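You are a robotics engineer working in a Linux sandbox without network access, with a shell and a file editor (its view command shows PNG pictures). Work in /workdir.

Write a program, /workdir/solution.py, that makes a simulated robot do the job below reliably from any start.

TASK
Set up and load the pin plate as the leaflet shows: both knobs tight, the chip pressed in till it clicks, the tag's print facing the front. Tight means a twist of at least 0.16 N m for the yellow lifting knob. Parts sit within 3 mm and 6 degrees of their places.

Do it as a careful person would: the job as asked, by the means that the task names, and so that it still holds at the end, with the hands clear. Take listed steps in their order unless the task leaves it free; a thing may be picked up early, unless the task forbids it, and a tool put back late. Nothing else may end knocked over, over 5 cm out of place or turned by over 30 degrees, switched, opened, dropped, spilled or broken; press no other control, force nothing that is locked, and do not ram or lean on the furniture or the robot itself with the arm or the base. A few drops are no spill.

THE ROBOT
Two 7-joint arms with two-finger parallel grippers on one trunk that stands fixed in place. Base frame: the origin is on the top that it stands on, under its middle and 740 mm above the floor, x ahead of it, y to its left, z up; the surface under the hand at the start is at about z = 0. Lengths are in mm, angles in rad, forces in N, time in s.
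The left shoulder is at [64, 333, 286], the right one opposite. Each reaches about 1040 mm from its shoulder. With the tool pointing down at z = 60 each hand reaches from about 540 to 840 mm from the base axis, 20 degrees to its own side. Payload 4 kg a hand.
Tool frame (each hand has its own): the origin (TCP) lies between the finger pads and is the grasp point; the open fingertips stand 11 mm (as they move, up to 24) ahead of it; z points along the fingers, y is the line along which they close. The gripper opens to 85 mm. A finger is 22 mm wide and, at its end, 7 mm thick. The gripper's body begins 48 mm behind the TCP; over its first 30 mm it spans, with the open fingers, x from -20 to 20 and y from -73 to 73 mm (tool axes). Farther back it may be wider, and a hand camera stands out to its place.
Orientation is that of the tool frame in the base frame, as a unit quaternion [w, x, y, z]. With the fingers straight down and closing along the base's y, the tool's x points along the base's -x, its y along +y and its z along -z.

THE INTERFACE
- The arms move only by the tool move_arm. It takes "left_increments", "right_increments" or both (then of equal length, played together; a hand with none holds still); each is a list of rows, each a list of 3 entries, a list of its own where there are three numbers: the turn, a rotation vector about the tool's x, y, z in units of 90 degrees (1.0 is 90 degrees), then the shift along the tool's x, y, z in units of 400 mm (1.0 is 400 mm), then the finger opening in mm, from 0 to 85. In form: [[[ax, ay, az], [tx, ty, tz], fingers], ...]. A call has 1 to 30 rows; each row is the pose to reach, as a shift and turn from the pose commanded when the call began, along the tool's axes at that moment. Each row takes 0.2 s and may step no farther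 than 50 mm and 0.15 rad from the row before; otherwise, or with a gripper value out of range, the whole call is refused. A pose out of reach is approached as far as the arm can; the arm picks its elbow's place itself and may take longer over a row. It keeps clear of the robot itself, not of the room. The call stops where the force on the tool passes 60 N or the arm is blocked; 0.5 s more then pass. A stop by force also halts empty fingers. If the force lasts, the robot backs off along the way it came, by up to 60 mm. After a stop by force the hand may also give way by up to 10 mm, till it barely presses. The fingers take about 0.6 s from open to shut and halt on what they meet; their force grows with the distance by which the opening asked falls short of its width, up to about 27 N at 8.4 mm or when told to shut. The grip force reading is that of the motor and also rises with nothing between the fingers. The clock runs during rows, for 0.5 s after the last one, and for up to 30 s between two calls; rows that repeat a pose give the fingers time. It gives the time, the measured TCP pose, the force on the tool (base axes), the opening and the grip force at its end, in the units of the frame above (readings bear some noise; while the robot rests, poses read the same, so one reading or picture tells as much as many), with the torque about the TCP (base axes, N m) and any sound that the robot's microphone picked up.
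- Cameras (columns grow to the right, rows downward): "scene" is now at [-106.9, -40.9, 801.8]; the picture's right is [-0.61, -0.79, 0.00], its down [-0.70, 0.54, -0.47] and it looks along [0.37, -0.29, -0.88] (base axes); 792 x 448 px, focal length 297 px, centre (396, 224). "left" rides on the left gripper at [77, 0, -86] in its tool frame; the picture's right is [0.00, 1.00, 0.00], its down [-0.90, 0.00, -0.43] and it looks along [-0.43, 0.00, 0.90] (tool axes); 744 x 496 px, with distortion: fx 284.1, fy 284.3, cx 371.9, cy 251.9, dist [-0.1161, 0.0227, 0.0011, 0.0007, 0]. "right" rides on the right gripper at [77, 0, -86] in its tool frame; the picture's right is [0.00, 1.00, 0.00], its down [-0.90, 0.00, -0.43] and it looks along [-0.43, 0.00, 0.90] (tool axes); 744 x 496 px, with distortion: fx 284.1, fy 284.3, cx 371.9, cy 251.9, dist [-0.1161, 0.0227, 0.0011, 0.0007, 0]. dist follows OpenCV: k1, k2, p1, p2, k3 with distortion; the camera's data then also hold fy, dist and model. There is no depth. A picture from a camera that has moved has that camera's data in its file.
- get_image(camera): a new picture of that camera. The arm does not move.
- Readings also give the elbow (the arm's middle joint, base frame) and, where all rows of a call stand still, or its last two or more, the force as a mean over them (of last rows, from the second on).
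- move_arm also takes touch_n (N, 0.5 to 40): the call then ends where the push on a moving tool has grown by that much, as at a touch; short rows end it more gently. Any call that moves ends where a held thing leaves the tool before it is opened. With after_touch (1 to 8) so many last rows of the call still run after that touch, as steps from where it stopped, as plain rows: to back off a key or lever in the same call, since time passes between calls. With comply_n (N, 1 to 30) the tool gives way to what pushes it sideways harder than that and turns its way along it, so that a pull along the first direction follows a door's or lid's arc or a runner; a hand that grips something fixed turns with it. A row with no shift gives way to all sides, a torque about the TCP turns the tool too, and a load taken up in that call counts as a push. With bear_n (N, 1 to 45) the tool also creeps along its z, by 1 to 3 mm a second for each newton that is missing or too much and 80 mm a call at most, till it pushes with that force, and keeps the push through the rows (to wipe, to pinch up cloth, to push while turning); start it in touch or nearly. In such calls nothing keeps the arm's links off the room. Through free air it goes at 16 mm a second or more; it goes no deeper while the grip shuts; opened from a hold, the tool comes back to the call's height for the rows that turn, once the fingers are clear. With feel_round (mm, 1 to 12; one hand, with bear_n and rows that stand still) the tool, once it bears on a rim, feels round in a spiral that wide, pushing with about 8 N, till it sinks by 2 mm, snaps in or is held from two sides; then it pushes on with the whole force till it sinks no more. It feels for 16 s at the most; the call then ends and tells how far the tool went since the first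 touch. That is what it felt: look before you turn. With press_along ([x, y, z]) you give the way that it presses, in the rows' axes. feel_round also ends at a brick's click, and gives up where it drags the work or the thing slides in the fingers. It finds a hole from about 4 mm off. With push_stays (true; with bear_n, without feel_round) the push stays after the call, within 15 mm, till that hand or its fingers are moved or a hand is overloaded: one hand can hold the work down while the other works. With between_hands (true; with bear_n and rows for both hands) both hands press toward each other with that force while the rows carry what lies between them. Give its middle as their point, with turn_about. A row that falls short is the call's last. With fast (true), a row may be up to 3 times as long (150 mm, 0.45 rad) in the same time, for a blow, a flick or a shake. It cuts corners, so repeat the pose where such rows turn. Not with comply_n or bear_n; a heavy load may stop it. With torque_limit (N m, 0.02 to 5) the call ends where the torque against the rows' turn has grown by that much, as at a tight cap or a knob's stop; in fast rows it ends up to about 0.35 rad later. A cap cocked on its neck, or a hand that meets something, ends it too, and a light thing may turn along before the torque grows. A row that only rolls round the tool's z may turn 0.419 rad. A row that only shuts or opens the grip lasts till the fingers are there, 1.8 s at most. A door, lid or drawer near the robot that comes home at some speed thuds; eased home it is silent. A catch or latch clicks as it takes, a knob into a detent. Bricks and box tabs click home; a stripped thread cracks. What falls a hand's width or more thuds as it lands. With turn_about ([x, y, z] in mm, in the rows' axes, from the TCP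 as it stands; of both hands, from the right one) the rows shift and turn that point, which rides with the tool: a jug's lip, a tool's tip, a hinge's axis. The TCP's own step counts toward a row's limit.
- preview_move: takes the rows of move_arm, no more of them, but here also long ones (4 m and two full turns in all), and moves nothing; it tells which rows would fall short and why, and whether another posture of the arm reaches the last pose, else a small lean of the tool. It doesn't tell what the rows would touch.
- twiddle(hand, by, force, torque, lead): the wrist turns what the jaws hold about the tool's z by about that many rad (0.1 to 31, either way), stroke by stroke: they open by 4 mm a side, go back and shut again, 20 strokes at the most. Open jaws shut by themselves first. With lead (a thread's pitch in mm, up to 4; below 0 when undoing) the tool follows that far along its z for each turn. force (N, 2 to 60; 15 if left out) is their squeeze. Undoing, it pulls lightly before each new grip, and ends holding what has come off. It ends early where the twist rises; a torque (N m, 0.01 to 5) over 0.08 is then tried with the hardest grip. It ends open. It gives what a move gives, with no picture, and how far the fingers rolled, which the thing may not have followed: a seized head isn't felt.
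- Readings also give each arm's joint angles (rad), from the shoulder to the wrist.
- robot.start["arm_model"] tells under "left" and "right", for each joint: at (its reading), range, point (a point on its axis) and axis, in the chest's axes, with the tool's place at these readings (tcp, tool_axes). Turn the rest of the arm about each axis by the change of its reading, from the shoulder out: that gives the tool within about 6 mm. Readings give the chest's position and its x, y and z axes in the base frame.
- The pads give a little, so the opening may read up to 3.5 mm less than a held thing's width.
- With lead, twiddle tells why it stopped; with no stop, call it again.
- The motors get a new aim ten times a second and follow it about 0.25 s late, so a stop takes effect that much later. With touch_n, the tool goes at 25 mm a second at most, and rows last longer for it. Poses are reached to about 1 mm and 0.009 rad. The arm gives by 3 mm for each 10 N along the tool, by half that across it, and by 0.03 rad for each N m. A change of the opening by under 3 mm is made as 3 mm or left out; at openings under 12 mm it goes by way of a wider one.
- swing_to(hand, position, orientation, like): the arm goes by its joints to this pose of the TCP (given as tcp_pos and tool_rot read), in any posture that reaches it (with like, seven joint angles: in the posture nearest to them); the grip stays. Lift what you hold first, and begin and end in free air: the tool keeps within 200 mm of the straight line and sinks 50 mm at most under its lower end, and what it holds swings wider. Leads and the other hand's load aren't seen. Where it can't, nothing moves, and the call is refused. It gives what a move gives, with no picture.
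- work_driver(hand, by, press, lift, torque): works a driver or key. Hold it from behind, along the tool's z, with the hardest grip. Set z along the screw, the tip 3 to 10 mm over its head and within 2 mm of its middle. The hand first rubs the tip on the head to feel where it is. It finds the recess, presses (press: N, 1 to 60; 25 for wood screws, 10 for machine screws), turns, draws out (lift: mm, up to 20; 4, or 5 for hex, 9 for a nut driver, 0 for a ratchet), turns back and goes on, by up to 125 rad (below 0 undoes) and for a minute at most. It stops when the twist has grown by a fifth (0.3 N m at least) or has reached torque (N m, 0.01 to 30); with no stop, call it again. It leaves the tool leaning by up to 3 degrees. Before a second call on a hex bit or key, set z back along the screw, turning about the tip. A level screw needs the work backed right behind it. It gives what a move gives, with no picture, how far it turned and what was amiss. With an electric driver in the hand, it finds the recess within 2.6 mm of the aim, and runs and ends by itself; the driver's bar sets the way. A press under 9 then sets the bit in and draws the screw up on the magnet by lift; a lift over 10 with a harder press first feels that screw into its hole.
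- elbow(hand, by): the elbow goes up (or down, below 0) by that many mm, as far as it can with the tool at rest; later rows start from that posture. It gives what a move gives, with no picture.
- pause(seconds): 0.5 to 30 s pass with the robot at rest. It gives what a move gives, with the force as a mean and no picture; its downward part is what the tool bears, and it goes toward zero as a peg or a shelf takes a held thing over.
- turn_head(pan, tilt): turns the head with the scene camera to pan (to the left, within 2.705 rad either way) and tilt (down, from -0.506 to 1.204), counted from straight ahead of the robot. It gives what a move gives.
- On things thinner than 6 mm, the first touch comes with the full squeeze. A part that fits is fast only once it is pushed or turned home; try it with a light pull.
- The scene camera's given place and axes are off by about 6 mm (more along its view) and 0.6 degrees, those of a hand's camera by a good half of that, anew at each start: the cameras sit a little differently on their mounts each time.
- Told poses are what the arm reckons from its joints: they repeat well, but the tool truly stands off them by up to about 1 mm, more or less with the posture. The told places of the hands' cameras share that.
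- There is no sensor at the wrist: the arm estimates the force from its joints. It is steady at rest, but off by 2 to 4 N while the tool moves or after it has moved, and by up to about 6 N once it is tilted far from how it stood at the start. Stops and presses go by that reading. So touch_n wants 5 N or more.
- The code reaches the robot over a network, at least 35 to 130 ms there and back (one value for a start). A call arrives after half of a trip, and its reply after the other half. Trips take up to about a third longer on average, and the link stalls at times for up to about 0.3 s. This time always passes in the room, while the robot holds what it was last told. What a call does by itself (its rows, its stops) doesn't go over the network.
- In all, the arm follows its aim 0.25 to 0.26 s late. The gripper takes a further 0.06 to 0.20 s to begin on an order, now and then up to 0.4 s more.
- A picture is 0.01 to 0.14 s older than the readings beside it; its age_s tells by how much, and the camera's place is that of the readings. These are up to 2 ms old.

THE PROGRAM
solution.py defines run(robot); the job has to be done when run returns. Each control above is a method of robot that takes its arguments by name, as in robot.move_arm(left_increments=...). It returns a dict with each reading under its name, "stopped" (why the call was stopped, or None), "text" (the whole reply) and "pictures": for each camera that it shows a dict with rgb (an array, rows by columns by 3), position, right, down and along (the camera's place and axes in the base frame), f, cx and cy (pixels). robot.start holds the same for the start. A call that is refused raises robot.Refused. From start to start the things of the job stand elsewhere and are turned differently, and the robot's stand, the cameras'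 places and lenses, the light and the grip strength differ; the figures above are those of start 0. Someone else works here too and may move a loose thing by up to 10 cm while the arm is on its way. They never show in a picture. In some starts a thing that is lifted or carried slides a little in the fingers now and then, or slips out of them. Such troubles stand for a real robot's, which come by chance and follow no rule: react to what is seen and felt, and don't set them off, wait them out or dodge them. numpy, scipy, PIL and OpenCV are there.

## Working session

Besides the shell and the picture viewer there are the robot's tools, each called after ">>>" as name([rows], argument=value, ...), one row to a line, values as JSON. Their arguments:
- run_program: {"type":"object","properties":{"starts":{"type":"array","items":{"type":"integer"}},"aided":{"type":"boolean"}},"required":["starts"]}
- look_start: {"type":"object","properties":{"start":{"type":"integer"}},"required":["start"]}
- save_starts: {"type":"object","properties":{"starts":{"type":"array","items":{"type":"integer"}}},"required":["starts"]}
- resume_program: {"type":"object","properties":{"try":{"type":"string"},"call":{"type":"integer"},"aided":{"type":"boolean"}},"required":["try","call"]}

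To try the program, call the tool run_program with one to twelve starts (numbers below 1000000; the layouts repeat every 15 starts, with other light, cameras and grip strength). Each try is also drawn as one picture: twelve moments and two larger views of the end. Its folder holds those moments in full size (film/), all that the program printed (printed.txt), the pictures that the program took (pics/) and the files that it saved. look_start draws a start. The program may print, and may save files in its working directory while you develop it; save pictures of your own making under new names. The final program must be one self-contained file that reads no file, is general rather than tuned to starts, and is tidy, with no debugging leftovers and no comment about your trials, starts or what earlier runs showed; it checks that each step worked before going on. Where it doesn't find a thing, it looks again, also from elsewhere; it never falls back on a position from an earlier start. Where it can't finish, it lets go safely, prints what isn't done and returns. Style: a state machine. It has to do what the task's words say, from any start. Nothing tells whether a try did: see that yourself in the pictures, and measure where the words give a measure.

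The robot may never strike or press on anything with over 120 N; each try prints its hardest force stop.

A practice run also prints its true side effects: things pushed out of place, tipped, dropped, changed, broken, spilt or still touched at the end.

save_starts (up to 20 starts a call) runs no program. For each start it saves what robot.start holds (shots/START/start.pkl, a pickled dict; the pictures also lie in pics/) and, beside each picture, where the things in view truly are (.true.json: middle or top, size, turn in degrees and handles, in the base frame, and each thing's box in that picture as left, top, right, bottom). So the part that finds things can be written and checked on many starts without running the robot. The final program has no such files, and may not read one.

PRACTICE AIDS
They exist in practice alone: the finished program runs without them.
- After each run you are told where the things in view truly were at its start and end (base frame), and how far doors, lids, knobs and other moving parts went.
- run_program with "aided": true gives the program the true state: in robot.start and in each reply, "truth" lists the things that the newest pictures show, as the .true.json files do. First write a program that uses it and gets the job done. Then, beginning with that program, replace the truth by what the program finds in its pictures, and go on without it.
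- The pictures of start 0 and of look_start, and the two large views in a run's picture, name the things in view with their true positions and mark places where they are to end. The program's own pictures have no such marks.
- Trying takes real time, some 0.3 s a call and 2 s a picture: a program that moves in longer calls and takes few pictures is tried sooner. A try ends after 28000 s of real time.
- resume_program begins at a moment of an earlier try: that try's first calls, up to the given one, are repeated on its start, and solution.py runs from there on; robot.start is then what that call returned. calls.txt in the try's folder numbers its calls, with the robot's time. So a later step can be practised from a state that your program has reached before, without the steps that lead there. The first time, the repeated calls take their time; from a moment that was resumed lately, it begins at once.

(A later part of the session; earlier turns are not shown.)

```bash
cd /workdir && cat src/40_view.py src/42_plate.py src/44_parts.py src/46_bench.py
```

```text
# ------------------------------------------------------------------ vision

class View:
    """A picture with its camera. `told` is the camera's pose as the robot gives it."""

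    def __init__(self, picture, hand, mount):
        self.side = hand.side
        self.rgb = np.asarray(picture["rgb"], np.float32)
        self.focal = vec(picture["f"], picture.get("fy", picture["f"]))
        self.centre = vec(picture["cx"], picture["cy"])
        self.dist = np.array(picture.get("dist", np.zeros(5)), float)
        axes = np.array([picture["right"], picture["down"], picture["along"]], float).T
        self.told = np.array(picture["position"], float), Rotation.from_matrix(axes).as_matrix()
        self.correct(mount)
        self.free = np.zeros(self.rgb.shape[:2], np.uint8)
        self.free[2:-2, 2:-2] = 1
        self.holes = np.zeros((0, 3)), np.zeros((0, 2))
        balls = hand_balls(hand.opening)
        middles = carry(balls, hand.pos, hand.axes)
        for (u, v), radius, depth in zip(self.project(middles), balls[:, 3], (middles - self.origin) @ self.axes[:, 2]):
            if depth > 25 and abs(u) < 2000 and abs(v) < 2000:
                cv2.circle(self.free, (round(u), round(v)), round(self.focal[0] * (radius + 1) / depth), 0, -1)

    @cached_property
    def edges(self):
        """Each pixel's edge as a vector at twice the angle of its normal, of length 0 to 1."""
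        tone = cv2.GaussianBlur(np.log(self.rgb + 25), (0, 0), 0.8)
        gx, gy = cv2.Sobel(tone, -1, 1, 0) / 8, cv2.Sobel(tone, -1, 0, 1) / 8
        steep = np.sqrt((gx ** 2 + gy ** 2).sum(-1)) + 1e-6
        doubled = np.dstack([(gx ** 2 - gy ** 2).sum(-1), 2 * (gx * gy).sum(-1)])
        return doubled * (self.free / (steep * (steep + 0.06)))[..., None]

    @cached_property
    def tints(self):
        """How much redder, bluer and lighter than the bench's wood each pixel is, as logarithms."""
        r, g, b = np.moveaxis(np.log(cv2.GaussianBlur(self.rgb, (0, 0), 0.8) + 5), -1, 0)
        tints = np.dstack([r - g, b - g, g])
        values, shown = self.sample(grid(*WORK_AREA, 6.0, 0.0), tints)
        red, blue, light = np.moveaxis(values, -1, 0)
        wooden = shown & (red > 0.08) & (red - blue > 0.3) & (blue > -0.6) & (light > 4.2)
        return tints - (np.median(values[wooden], 0) if wooden.sum() > 50 else vec(0.2, -0.3, 5.0))

    def correct(self, error):
        """Places the camera by a shift and a turn in its own axes."""
        origin, axes = self.told
        self.origin, self.axes = origin + axes @ error[:3], axes @ turn(error[3:])

    def project(self, points):
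        """Pixels of points; those behind the camera or far aside land outside the picture."""
        seen = (np.asarray(points) - self.origin) @ self.axes
        depth = np.maximum(seen[..., 2], 1e-3)
        x, y = np.clip(seen[..., 0] / depth, -9, 9), np.clip(seen[..., 1] / depth, -9, 9)
        k1, k2, p1, p2, k3 = self.dist
        r2 = x * x + y * y
        near = np.minimum(r2, 4.5)
        scale = 1 + near * (k1 + near * (k2 + near * k3))
        bent = np.stack([x * scale + 2 * p1 * x * y + p2 * (r2 + 2 * x * x),
                         y * scale + 2 * p2 * x * y + p1 * (r2 + 2 * y * y)], -1)
        return bent * self.focal + self.centre

    def sample(self, points, image=None):
        """The picture's values at points (rows, columns, 3), and which of them it shows."""
        pixels = self.project(points).astype(np.float32)
        values = cv2.remap(self.rgb if image is None else image, pixels, None, cv2.INTER_LINEAR)
        return values, cv2.remap(self.free, pixels, None, cv2.INTER_NEAREST) > 0


def grid(low, high, step, z):
    """Points of a level grid; rows run along x and columns along y."""
    x, y = np.meshgrid(np.arange(low[0], high[0] + step / 2, step),
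                       np.arange(low[1], high[1] + step / 2, step), indexing="ij")
    return np.stack([x, y, np.full_like(x, z, float)], -1)


def ring_kernel(inner, outer):
    size = int(np.ceil(outer)) + 1
    r = np.hypot(*np.mgrid[-size:size + 1, -size:size + 1])
    kernel = (np.clip(outer - r + 0.5, 0, 1) - np.clip(inner - r + 0.5, 0, 1) * (inner > 0)).astype(np.float32)
    return kernel / kernel.sum()


def peaks(score, least, apart):
    """Rows and columns of the local maxima over `least`, the best first."""
    top = cv2.dilate(score, np.ones((2 * apart + 1,) * 2, np.uint8))
    found = np.argwhere((score >= top) & (score > least))
    return found[np.argsort(-score[tuple(found.T)])]


# ------------------------------------------- finding the plate by its holes

def hole_score(view, points, step):
    """How much each point of a level grid looks like the middle of a hole."""
    values, shown = view.sample(points)
    grey = values.mean(-1)
    inner = cv2.filter2D(grey, -1, ring_kernel((HOLE_RADIUS - 1.6) / step, HOLE_RADIUS / step))
    outer = cv2.filter2D(grey, -1, ring_kernel(HOLE_RADIUS / step, (HOLE_RADIUS + 1.6) / step))
    size = int(2 * (HOLE_RADIUS + 1.6) / step)
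    return (outer - inner) / (outer + 10) * cv2.erode(shown.astype(np.uint8), np.ones((size, size), np.uint8))


def match_plate(view):
    """Searches a view for the plate's pattern of holes. Notes the holes that fit, and gives the plate or None."""
    points = grid(*WORK_AREA, 1.0, PLATE_TOP)
    found = points[tuple(peaks(hole_score(view, points, 1.0), 0.15, 5)[:70].T)]
    spots, model = found[:, :2] @ (1, 1j), PLATE_HOLES[:, :2] @ (1, 1j)
    first, second = np.array(list(itertools.permutations(range(len(model)), 2))).T
    spans = model[second] - model[first]
    most, plate = 11, None
    for a, b in itertools.combinations(spots[:30], 2):
        alike = np.abs(np.abs(spans) - abs(b - a)) < 0.06 * abs(b - a)
        if abs(b - a) < 90 or not alike.any():
            continue
        spin = (b - a) / spans[alike]
        origin = a - spin * model[first[alike]]
        apart = np.abs((origin[:, None] + spin[:, None] * model)[..., None] - spots)
        fits = apart.min(-1) < 2.2
        best = fits.sum(-1).argmax()
        if fits[best].sum() > most:
            most = fits[best].sum()
            plate = Plate(vec(origin[best].real, origin[best].imag, 0), np.angle(spin[best]))
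            view.holes = PLATE_HOLES[fits[best]], view.project(found[apart[best].argmin(-1)[fits[best]]])
    return plate


def spot_holes(view, plate, holes, search):
    """Those of the holes (x, y, z in the plate's frame) that the view shows, and their pixels."""
    step, margin = 0.4, 16
    half = search + margin * step
    patch = grid((-half, -half), (half, half), step, 0.0)
    seen, pixels = [], []
    for hole in holes:
        middle = plate.at(hole[:2], hole[2])
        sight = view.origin - middle
        if sight[2] < 0.5 * norm(sight):
            continue
        score = hole_score(view, middle + patch, step)[margin:-margin, margin:-margin]
        i, j = np.unravel_index(score.argmax(), score.shape)
        if score[i, j] > 0.15 and 0 < i < len(score) - 1 and 0 < j < len(score) - 1:
            shift = vec(summit(score[i - 1:i + 2, j]), summit(score[i, j - 1:j + 2]), 0) * step
            seen.append(hole)
            pixels.append(view.project(middle + patch[i + margin, j + margin] + shift))
    return np.reshape(seen, (-1, 3)), np.reshape(pixels, (-1, 2))


def summit(three):
    """Where a parabola through three neighbouring values peaks."""
    return (three[0] - three[2]) / min(2 * (three[0] + three[2] - 2 * three[1]), -1e-9)


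MOUNT_SPREAD = vec(3, 3, 5, 0.007, 0.007, 0.007)
POSTURE_SPREAD = vec(0.5, 0.5, 0.5, 0.001, 0.001, 0.001)
PIXEL_SPREAD = 0.2


def misfit(view, plate, error):
    view.correct(error)
    holes, pixels = view.holes
    return (view.project(plate.at(holes[:, :2], holes[:, 2])) - pixels).ravel() / PIXEL_SPREAD


def calibrate(views, plate, mounts):
    """Fits the plate and each hand camera's place on its mount to the holes spotted in the views."""
    views = [view for view in views if len(view.holes[0]) >= 4]

    def unpack(x):
        return Plate(x[:3], x[3]), dict(zip(SIDES, x[4:16].reshape(2, 6) * MOUNT_SPREAD)), x[16:].reshape(-1, 6)

    def residuals(x):
        plate, mounts, postures = unpack(x)
        fits = [misfit(view, plate, mounts[view.side] + own * POSTURE_SPREAD) for view, own in zip(views, postures)]
        return np.concatenate([soften(np.concatenate(fits)), x[4:], [x[2] / 1.0]])

    guess = [plate.origin, [plate.yaw], *(mounts[side] / MOUNT_SPREAD for side in SIDES), np.zeros(6 * len(views))]
    return unpack(least_squares(residuals, np.concatenate(guess), x_scale="jac", max_nfev=40).x)[:2]


def soften(residuals):
    """Lets far-off residuals count for little in a least-squares fit."""
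    return np.sign(residuals) * np.sqrt(4 * np.log1p(residuals ** 2 / 4))


def settle(view, plate, mount):
    """Places a view's camera by its mount and, where it shows enough holes, by those."""
    own = np.zeros(6)
    if len(view.holes[0]) >= 4:
        own = least_squares(lambda x: np.r_[soften(misfit(view, plate, mount + x * POSTURE_SPREAD)), x], own).x
    view.correct(mount + own * POSTURE_SPREAD)


# ----------------------------------------- finding parts by their outlines

SEEN, CERTAIN = 0.33, 0.42
COLOURS = {
    PIN: lambda red, blue, light: light < -0.55,
    TAG: lambda red, blue, light: (red < -0.28) & (blue < 0.18),
    CHIP: lambda red, blue, light: (blue > 0.47) & (light > -0.9),
    KNOB: lambda red, blue, light: (blue < -0.3) & (blue < -0.5 - 1.8 * red),
    BRASS: lambda red, blue, light: (blue < -0.2) & (blue > -0.65 - 1.8 * red),
    ALUMINIUM: lambda red, blue, light: (red < -0.1) & (blue > 0.15) & (blue < 0.45) & (light > -0.6),
}


def outline(part, eye, plate):
    """The ends (n, 2, 3) of short pieces of the part's edges, as far as they are in sight from `eye`."""
    kind = part.kind
    if kind is TAG:
        corners = np.array(list(itertools.product((-kind.radius, kind.radius), (-TAG_WIDTH / 2, TAG_WIDTH / 2), (0, kind.length))))
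        lines = [(a, b) for a, b in itertools.combinations(corners, 2) if (a != b).sum() == 1]
        chains = []
    else:
        x, y, _ = (eye - part.foot) @ part.frame
        aside = np.arccos(min(kind.radius / max(np.hypot(x, y), 1e-6), 1))
        lines = [(r * out + z * UP, next_r * out + next_z * UP)
                 for out in level(np.arctan2(y, x) + vec(-aside, aside))
                 for (z, r), (next_z, next_r) in zip(kind.profile, kind.profile[1:]) if next_z > z]
        chains = [r * level(np.linspace(0, 2 * np.pi, 25)) + z * UP for z, r in kind.profile]
    chains += [np.linspace(a, b, int(norm(b - a) / 3) + 2) for a, b in lines]
    ends = part.foot + np.concatenate([np.stack([chain[:-1], chain[1:]], 1) for chain in chains]) @ part.frame.T
    middles = ends.mean(1)
    sight = middles + unit(eye - middles) * vec(1.5, 3, 5, 8, 12, 18, 25, 35)[:, None, None]
    return ends[~part.contains(sight, -0.35).any(0) & (middles[:, 2] > plate.floor(middles) - 2)]


def agreement(part, views, plate, motions=np.zeros((1, 6))):
    """How well (up to 1) the part's outline lies on edges in the views,
    after each small motion: a shift, and a turn about its middle."""
    total, weight = np.zeros(len(motions)), 30.0
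    for view in views:
        u, v = view.project(part.middle)
        if not (0 < u < view.free.shape[1] and 0 < v < view.free.shape[0]):
            continue
        ends = outline(part, view.origin, plate)
        if not len(ends):
            continue
        middles = ends.mean(1)
        pixels = view.project(middles)
        du, dv = (view.project(ends[:, 1]) - view.project(ends[:, 0])).T
        length = np.hypot(du, dv) + 1e-6
        flows = [*np.eye(3), *(np.cross(axis, middles - part.middle) for axis in np.eye(3))]
        slopes = np.stack([view.project(middles + 0.01 * flow) - pixels for flow in flows]) / 0.01
        edges = cv2.remap(view.edges, (pixels + np.tensordot(motions, slopes, 1)).astype(np.float32), None, cv2.INTER_LINEAR)
        total += edges[..., 0] @ ((dv ** 2 - du ** 2) / length) - edges[..., 1] @ (2 * du * dv / length)
        weight += length @ view.sample(middles[None])[1][0]
    return total / weight


def fit(part, views, plate, shifts, spin=np.zeros(3), passes=2):
    """Moves a part till its outline suits the views best: either way along each of the
    vectors `shifts`, and by the turn `spin`. Gives the part, and its agreement."""
    ways = np.array([(*shift, 0, 0, 0) for shift in shifts] + [(0, 0, 0, *spin)], float)
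    step = min(1.3 * norm(view.origin - part.middle) / view.focal[0] for view in views)
    for last in np.arange(passes) == 1:
        counts = np.ceil((norm(ways[:, :3]) + norm(ways[:, 3:]) * part.kind.length / 2) / step).astype(int)
        shares = itertools.product(*(np.arange(-count, count + 1) / max(count, 1) for count in counts))
        motions = np.array(list(shares)) @ ways
        scores = agreement(part, views, plate, motions)
        weights = np.maximum(scores - scores.max() + 0.08 * last + 1e-9, 0)
        part = part.moved(*np.average(motions, 0, weights).reshape(2, 3))
        ways, step = 2.5 * ways / np.maximum(counts, 2.5)[:, None], step / 2.5
    return part, scores.max()


def fit_resting(part, views, plate, reach, passes=2):
    """Fits a part that may slide and turn on the top that it rests on."""
    round_from_above = part.kind is not TAG and part.on_end
    return fit(part, views, plate, reach * np.eye(3)[:2], UP * (0.0 if round_from_above else 0.13), passes)


def resting(kind, lying):
    """The ways that a part can rest on a flat top: the height of its middle, and its frames."""
    ends = (0.0, np.pi) if len(kind.profile) > 2 else (0.0,)
    headings = np.arange(0, np.pi, np.pi / 12) if lying or kind is TAG else (0.0,)
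    frames = [about(2, heading) @ about(1, end - lying * np.pi / 2) for heading in headings for end in ends]
    return kind.radius if lying else kind.length / 2, frames


def share(views, points, colour):
    """Of the views that show each point, the share in which it has a colour."""
    votes, count = 0.0, 0.0
    for view in views:
        tints, shown = view.sample(points, view.tints)
        votes, count = votes + shown * colour(*np.moveaxis(tints, -1, 0)), count + shown
    return (votes / np.maximum(count, 2)).astype(np.float32)


def seeds(kind, height, views, plate, bench):
    """Places where the middle of such a part may be at this height over the floor, the likeliest first."""
    points = bench.points + (plate.floor(bench.points) + height)[..., None] * UP
    votes = share(views, points + max(height - 5, 0) * UP, COLOURS[kind])
    core = cv2.blur(votes, (max(int(kind.radius / MAP_STEP), 2),) * 2)
    rank = core + cv2.GaussianBlur(votes, (0, 0), 6 / MAP_STEP) - 0.5 * cv2.GaussianBlur(votes, (0, 0), 30 / MAP_STEP)
    rank[(core < 0.55) | ~bench.open] = 0
    while rank.max() > 0:
        i, j = np.unravel_index(rank.argmax(), rank.shape)
        cv2.circle(rank, (int(j), int(i)), int(13 / MAP_STEP), 0, -1)
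        yield points[i, j]


def overlap(a, b):
    return a.contains(b.balls()[:, :3], 0.5 * b.kind.radius).any()


def best_pose(kind, spot, views, plate, postures):
    """The resting pose near a spot that suits the views best, and its agreement."""
    finds = []
    for height, frames in (resting(kind, lying) for lying in postures):
        middle = vec(*spot[:2], plate.floor(spot) + height)
        finds += [fit(Part(kind, middle - frame[:, 2] * kind.length / 2, frame), views, plate, 9 * np.eye(3)[:2], passes=1)
                  for frame in frames]
    return max(finds, key=lambda find: find[1])


def search(kind, count, views, plate, bench, known):
    """Up to `count` parts of a kind that rest on the bench, the plate or a rack, besides those known."""
    finds = []
    for lying, most in ((False, 400), (True, 100)):
        for seed in itertools.islice(seeds(kind, resting(kind, lying)[0], views, plate, bench), most):
            certain = [part for part, score in finds if score > CERTAIN]
            if len(certain) >= count:
                break
            if any(part.contains(seed, 4) for part in known + certain):
                continue
            part, score = best_pose(kind, seed, views, plate, [lying])
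            if score > 0.75 * SEEN and not any(overlap(other, part) for other in known + certain):
                finds.append(fit_resting(best_pose(kind, part.middle, views, plate, [False, True])[0], views, plate, 2))
    parts = []
    for part, score in sorted(finds, key=lambda find: -find[1]):
        if score > SEEN and len(parts) < count and not any(overlap(other, part) for other in known + parts):
            parts.append(part)
    return parts


def lettering(tag, views):
    """How plainly the tag's front shows a line of white print under its head; 0 if that face is out of sight."""
    y, z = np.meshgrid(np.arange(-15, 15.5), vec(29.5, 35, 38, 43.5))
    points = tag.foot + np.stack([np.full_like(y, TAG.radius), y, z], -1) @ tag.frame.T
    contrasts = []
    for view in views:
        tints, shown = view.sample(points, view.tints)
        green = COLOURS[TAG](*np.moveaxis(tints, -1, 0))
        if unit(view.origin - tag.middle) @ tag.frame[:, 0] > 0.2 and shown.all() and green[[0, -1]].mean() > 0.6:
            contrasts.append((tints[..., 0] + tints[..., 2]).mean(-1) @ vec(-0.5, 0.5, 0.5, -0.5))
    return np.mean(contrasts) if contrasts else 0.0


def read_tag(tag, views):
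    """The tag with its frame set by its print, as far as the views show that."""
    turns = [about(2, a) @ about(0, b) for a in (0, np.pi) for b in np.arange(4) * np.pi / 2]
    variants = [tag.moved(np.zeros(3), tag.frame @ turn_of(t)) for t in turns]
    scores = [lettering(variant, views) for variant in variants]
    if max(scores) > max(scores[0], 0.03) + 0.05:
        return variants[np.argmax(scores)]
    return variants[4] if tag.frame[2, 0] > 0.9 and scores[0] < 0.05 else tag


# ------------------------------------------------ the bench and the leaflet

MAP_STEP = 2.0
LEAFLET_LEAN, LEAFLET_LENGTH = np.radians(27), 320.0


def wooden(red, blue, light):
    return (np.abs(red) < 0.09) & (np.abs(blue) < 0.14) & (light > -0.8)


def leaflet_box(edge, yaw, half_width):
    """The leaflet as a box that leans back from the middle of its lower edge."""
    axes = about(2, yaw) @ about(1, -LEAFLET_LEAN)
    return edge + axes @ vec(-70, 0, LEAFLET_LENGTH / 2), (70, half_width, LEAFLET_LENGTH / 2), axes


class Bench:
    """A map of the bench top: where a part may be, where it is bare, and where the leaflet stands."""

    def __init__(self, views, plate, columns):
        self.points = grid(*WORK_AREA, MAP_STEP, plate.origin[2])
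        wood = share(views, self.points, wooden)
        top = np.zeros(wood.shape, np.uint8)
        solid = cv2.erode((wood > 0.4).astype(np.uint8), np.ones((3, 3), np.uint8))
        cv2.fillConvexPoly(top, cv2.convexHull(cv2.findNonZero(solid)), 1)
        self.open = top > 0
        for column in columns:
            self.open &= norm(self.points[..., :2] - column[:2]) > 48
        self.leaflet = self._find_leaflet(wood > 0.15)
        if self.leaflet:
            edge, yaw, half_width = self.leaflet
            local = (self.points - edge) @ about(2, yaw)
            self.open &= (local[..., 0] > 0) | (np.abs(local[..., 1]) > half_width)
        bare = np.pad((wood > 0.4) & self.open, 1).astype(np.uint8)
        self.room = MAP_STEP * cv2.distanceTransform(cv2.medianBlur(bare, 5) * np.pad(top, 1), cv2.DIST_L2, 5)[1:-1, 1:-1]

    def _find_leaflet(self, wood):
        """The longest straight border with wood before it and none behind: its middle, yaw and half length."""
        middle = self.points[0, wood.shape[1] // 2]
        best = 200.0, None
        for yaw in np.radians(np.arange(-20, 20.5, 0.5)):
            strip = middle + grid((0, -600), (220, 600), MAP_STEP, 0.0) @ about(2, yaw).T
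            cells = np.moveaxis((strip[..., :2] - WORK_AREA[0]) / MAP_STEP, -1, 0)
            seen = map_coordinates(wood.astype(np.float32), cells, order=1, cval=1.0)
            border = (seen[4:] - seen[:-4]) * (cells[0, :-4] > 0)
            row = border.sum(-1).argmax()
            if MAP_STEP * border[row].sum() > best[0]:
                runs, _ = label(cv2.blur(seen[max(row - 3, 0)][None], (5, 1))[0] < 0.5)
                along = strip[row + 2, runs == np.bincount(runs, border[row] * (runs > 0)).argmax()]
                best = MAP_STEP * border[row].sum(), (along.mean(0), yaw, norm(along[-1] - along[0]) / 2 + 8)
        return best[1]

    def bare_spots(self, parts):
        """Roomy places, well apart, to set a part down on."""
        room = self.room.copy()
        for part in parts:
            room = np.minimum(room, norm(self.points[..., :2] - part.middle[:2]) - part.kind.length / 2).astype(np.float32)
        spots = []
        while room.max() > 38:
            i, j = np.unravel_index(room.argmax(), room.shape)
            cv2.circle(room, (int(j), int(i)), int(70 / MAP_STEP), 0, -1)
            spots.append(self.points[i, j])
        return spots
```

```bash
cd /workdir && cat src/50_cell.py
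```

```text
# ------------------------------------------- the robot, and what it knows

CAMERA = vec(77, 0, -86)
# A camera's place, and the tool's heading and lean in degrees.
PARKING = {"right": ((120, -770, 420), 270, 0), "left": ((330, 400, 420), 180, 0)}
LOOKOUTS = {
    "right": (((80, -660, 400), 180, 5), ((50, -570, 380), 250, 0), ((340, -400, 330), 350, 0),
              ((350, -230, 330), 20, -10), ((330, -480, 250), 300, -10), ((290, -700, 390), 330, 0)),
    "left": (((130, -110, 380), 180, 5), ((230, -280, 300), 230, 20), ((310, -60, 390), 330, 5)),
}
LEANS = np.radians(np.arange(-180, 180, 11.25))
STROKE = np.pi


@dataclass
class Station:
    """A tool pose at a part or its place, and the posture that is `rise` above it."""
    cost: float
    hand: Hand
    pos: np.ndarray
    axes: np.ndarray
    rise: float
    above: np.ndarray

    def cost_from(self, q):
        return self.cost + travel_cost(q, self.above)

    def resembles(self, other):
        return self.hand is other.hand and norm(self.pos - other.pos) < 25 and np.trace(self.axes.T @ other.axes) > 2.85


@dataclass
class Transfer:
    """One hand's way to take a part to a goal in one grip."""
    cost: float
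    part: Part
    goal: Goal
    grasp: Grasp
    opening: float
    pick: Station
    place: Station


class Cell:
    """The two arms, and the room as last seen."""

    def __init__(self, robot):
        self.readings = dict(robot.start)
        self.hands = {side: Hand(robot, self.readings, side) for side in SIDES}
        self.mounts = {side: np.zeros(6) for side in SIDES}
        self.plate, self.bench = None, None
        self.parts, self.shunned = [], []
        self.random = np.random.default_rng(0)
        self.parking = {side: self.viewpoint(hand, *PARKING[side], alone=True) for side, hand in self.hands.items()}

    def partner(self, hand):
        return self.hands[SIDES[1 - SIDES.index(hand.side)]]

    @property
    def travel_height(self):
        return max([76.0] + [max(part.head[2], part.foot[2]) + 14 for part in self.parts])

    def planner(self, hand, without=None, other=None):
        """A planner for one arm, with the other arm in the posture `other`."""
        columns, fixtures, things = Obstacles(), Obstacles(), Obstacles()
        for shoulder in (each.arm.shoulder for each in self.hands.values()):
            columns.capsule(shoulder * (1, 1, 0), shoulder, COLUMN_RADIUS)
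        fixtures.box((70, 0, -50), (360, 1000, 50), np.eye(3))
        # The robot's mast and head, the wall, and the neighbouring job.
        things.post((0, 0), 52, 85)
        things.box((15, 0, 95), (68, 35, 22), np.eye(3))
        things.capsule((0, 0, 100), (-150, 0, 740), 35)
        things.capsule((-130, 0, 790), (-130, 0, 790), 110)
        things.box((-390, 0, 500), (100, 1500, 1000), np.eye(3))
        things.box((70, 600, 0), (360, 600 - WORK_AREA[1][1], 150), np.eye(3))
        # Until the leaflet is found, the whole back of the bench is kept clear for it.
        things.box(*leaflet_box(*(self.bench and self.bench.leaflet or (vec(30, -400, 0), 0.0, 500))))
        if self.plate:
            blocks = [((0, 0), PLATE_HALF, PLATE_TOP), ((0, 0), (10, 182), 8)]
            blocks += [(stud, (4, 4), STUD_TOP) for stud in STUDS]
            blocks += [(rack, half, top) for rack in RACKS for half, top in ((RACK_HALF, RACK_TOP), ((9, 52), 8))]
            for middle, half, top in blocks:
                fixtures.box(self.plate.at(middle, 0), (*half, top), about(2, self.plate.yaw))
        for part in self.parts:
            if part is not without:
                part.block(things)
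        if other is not None:
            for capsule in self.partner(hand).capsules(other):
                things.capsule(*capsule)
        return Planner(hand.arm, columns, fixtures, things, self.travel_height)

    # ---- going places

    def go(self, hand, q, balls, without=None):
        path = self.planner(hand, without, self.partner(hand).joints).path(hand.joints, q, balls)
        if path is None:
            raise Setback(f"the {hand.side} arm has no clear way")
        for posture in path:
            hand.swing(posture)

    def viewpoint(self, hand, camera, heading, lean, alone=False):
        """A posture that has the hand's camera at a place, or None."""
        axes = tool_axes(np.radians(heading + vec(-10, 0, 10)), np.radians(np.full(3, lean)))
        planner = self.planner(hand, other=None if alone else self.partner(hand).joints)
        cost, _, q = planner.postures(vec(*camera) - axes @ CAMERA, axes, hand_balls(85))
        return q[np.argmin(cost + travel_cost(q, hand.joints))] if len(cost) else None

    def park(self, hand):
        q = self.parking[hand.side]
        if norm(hand.arm.forward(q)[0][7] - hand.pos) > 10:
            self.go(hand, q, hand_balls(hand.opening))

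    def arrive(self, station, opening):
        """Brings an empty hand over a station, with the other arm out of the way."""
        hand = station.hand
        self.park(self.partner(hand))
        hand.grip(opening)
        self.go(hand, station.above, hand_balls(opening))

    # ---- looking

    def picture(self, hand):
        """A view with its camera where the arm reckons it, so that what it shows is right for that arm."""
        return View(hand.call("get_image", camera=hand.side)["pictures"][hand.side], hand, self.mounts[hand.side])

    def anchor(self, view):
        """Places a view's camera by those of the plate's holes that no part hides."""
        holes = self.plate.at(PLATE_HOLES[:, :2], PLATE_HOLES[:, 2])
        sight = holes + unit(view.origin - holes) * np.arange(0, 140, 5)[:, None, None]
        hidden = np.zeros(len(holes), bool)
        for part in self.parts:
            hidden |= part.contains(sight, 7).any(0)
        view.holes = spot_holes(view, self.plate, PLATE_HOLES[~hidden], 3.0)
        settle(view, self.plate, self.mounts[view.side])
        return view

    def bias(self, hand, point):
        """How far the arm's own reckoning of a point on the plate is off, as its camera shows."""
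        view = self.picture(hand)
        origin, axes = view.origin, view.axes
        self.anchor(view)
        return origin + axes @ view.axes.T @ (point - view.origin) - point

    def look_around(self, stray):
        """Views of the whole work area, from places up to `stray` away from the usual lookouts."""
        views = []
        for side in SIDES:
            hand = self.hands[side]
            self.park(self.partner(hand))
            hand.grip(85)
            for camera, heading, lean in LOOKOUTS[side]:
                away = stray * self.random.uniform(-1, 1, (6, 4)) * np.linspace(1, 0, 6)[:, None]
                options = (self.viewpoint(hand, camera + off[:3] * (1, 1, 0.4), heading + 0.6 * off[3], lean) for off in away)
                q = next((q for q in options if q is not None), None)
                if q is not None:
                    self.go(hand, q, hand_balls(85))
                    views.append(self.picture(hand))
        if not self.plate:
            self._find_plate(views)
        for view in views:
            view.correct(self.mounts[view.side])
            self.anchor(view)
        self.bench = Bench(views, self.plate, [np.zeros(3), self.hands["right"].arm.root])
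        return views

    def _find_plate(self, views):
        matches = [(match_plate(view), len(view.holes[0])) for view in views]
        plate, holes = max(matches, key=lambda match: match[1], default=(None, 0))
        if not holes:
            raise Setback("the plate is not in sight")
        plate, mounts = calibrate(views, plate, self.mounts)
        for view in views:
            view.correct(mounts[view.side])
            view.holes = spot_holes(view, plate, PLATE_HOLES, 3.0)
        if min(sum(len(view.holes[0]) for view in views if view.side == side) for side in SIDES) < 30:
            raise Setback("too few of the plate's holes are in sight")
        self.plate, self.mounts = calibrate(views, plate, mounts)

    # ---- planning the work

    def stations(self, hand, part, pos, axes, balls, rise, roll=0.0):
        """The ways to have a hand at any of these poses at a part, with the other arm parked.
        Those that resemble one which has failed cost more."""
        planner = self.planner(hand, part, self.parking[self.partner(hand).side])
        stations = [Station(cost, hand, pos[pose], axes[pose], rise, q)
                    for cost, pose, q in zip(*planner.postures(pos, axes, balls, rise, roll))]
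        for station in stations:
            station.cost += 3 * sum(station.resembles(other) for other in self.shunned)
        return stations

    def tip_station(self, part, point, width, opening, leans=(0.0,), roll=0.0):
        """The easiest way to bring either hand's fingertips, as they stand at `width`, down to a point at a part."""
        options = []
        for hand, lean in itertools.product(self.hands.values(), leans):
            axes = tool_axes(HEADINGS, np.full(len(HEADINGS), lean))
            pos = point - axes @ vec(-PAD_HALF_WIDTH * np.sign(lean), 0, fingertip(width))
            for station in self.stations(hand, part, pos, axes, hand_balls(opening), self.travel_height + 4 - point[2], roll):
                options.append((station.cost_from(hand.joints) + 4 * abs(lean), station))
        if not options:
            raise Setback(f"neither hand can get at the {part.kind.name}")
        return min(options, key=lambda option: option[0])[1]

    def holding(self, hand, part, grasp, opening, spot, roll=0.0):
        """The stations at which a hand would hold the part at a spot."""
        balls = np.r_[hand_balls(opening), hand_balls(grasp.width)]
        lowest = (spot.balls()[:, 2] - spot.balls()[:, 3]).min()
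        return self.stations(hand, part, *grasp.poses(spot), balls, self.travel_height + 2 - lowest, roll)

    def grasps(self, part, goal):
        """The holds that suit a part both where it is and at a goal."""
        stands = (part, self.plate.floor(part.middle)), (goal.entry if goal.screwed else goal.place, goal.ground)
        # A tag that stands is taken by its faces, one that lies by its edges.
        headings = (0.0,) if part.kind is not TAG else vec(0, np.pi) + np.pi / 2 * (abs(part.frame[2, 0]) < 0.5)
        return [grasp for lean in ([0.0] if goal.screwed else LEANS) for heading in headings
                for grasp in make_grasps(part.kind, lean, heading, stands)]

    def plan(self, parts, goal):
        """The easiest transfer of any of these parts to a goal in one grip, or None."""
        offers = []
        for part in parts:
            for grasp, play in itertools.product(self.grasps(part, goal), (12, 6)):
                leans = vec(*(grasp.poses(spot)[1][0, 2, 0] for spot in (part, goal.entry)))
                handicap = 0.6 * np.abs(leans).sum() + 1.5 * max(-leans[0], 0) + 0.15 * grasp.shy + 0.15 * (12 - play)
                offers += [(handicap, part, grasp, grasp.width + play, hand) for hand in self.hands.values()]
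        best, least, known = None, np.inf, {}
        for handicap, part, grasp, opening, hand in sorted(offers, key=lambda offer: offer[0]):
            if handicap + 0.5 > least:
                break
            in_the_way = part if norm(part.middle - goal.place.middle) < 100 else None
            key = hand.side, in_the_way, opening, *grasp.part.foot, *grasp.part.axis.round(2), *grasp.part.frame[0].round(2)
            if key not in known:
                known[key] = self.holding(hand, in_the_way, grasp, opening, goal.entry, goal.screwed * STROKE / 2)
            places = known[key]
            hopeful = places and handicap + 0.5 + min(place.cost for place in places) < least
            picks = hopeful and self.holding(hand, part, grasp, opening, part)
            if not picks:
                continue
            costs = (np.array([pick.cost_from(hand.joints) for pick in picks])[:, None] + [place.cost for place in places] + handicap
                     + travel_cost(np.array([pick.above for pick in picks])[:, None], np.array([place.above for place in places])))
            if costs.min() < least:
                i, j = np.unravel_index(costs.argmin(), costs.shape)
                best, least = Transfer(costs.min(), part, goal, grasp, opening, picks[i], places[j]), costs.min()
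        return best

    def halts(self, part, frames):
        """Free places where a part can be left in any of these frames: in a rack, or on the bench, well in reach."""
        kind, root = part.kind, self.hands["right"].arm.root
        others = [other for other in self.parts if other is not part]
        if any(frame[2, 2] > 0.9 for frame in frames):
            yield from (rack for rack in rack_places(self.plate)
                        if rack.place.kind is kind and not any(overlap(rack.place, other) for other in others))
        spots = sorted(self.bench.bare_spots(others), key=lambda spot: abs(norm(spot - root) - 330) + 0.6 * abs(spot[0] - 260))
        for spot, frame in itertools.product(spots[:6], frames):
            height = kind.length / 2 if abs(frame[2, 2]) > 0.9 else kind.radius
            if kind is not TAG or abs(frame[2, 0]) > 0.9:
                yield Goal(0, Part(kind, spot + height * UP - frame[:, 2] * kind.length / 2, frame), spot[2])

    def relay(self, parts, goal):
        """The first of two transfers that bring one of these parts to a goal, or None."""
        lying = about(2, np.arange(4) * np.pi / 2) @ about(1, -np.pi / 2)
        for frames, part in itertools.product((np.eye(3)[None], lying), parts):
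            for halt in self.halts(part, frames):
                first = self.plan([part], halt)
                if first and self._would_plan(part, halt.place, goal):
                    return first
        return None

    def _would_plan(self, part, moved, goal):
        parts = self.parts
        self.parts = [moved if other is part else other for other in parts]
        transfer = self.plan([moved], goal)
        self.parts = parts
        return transfer
```

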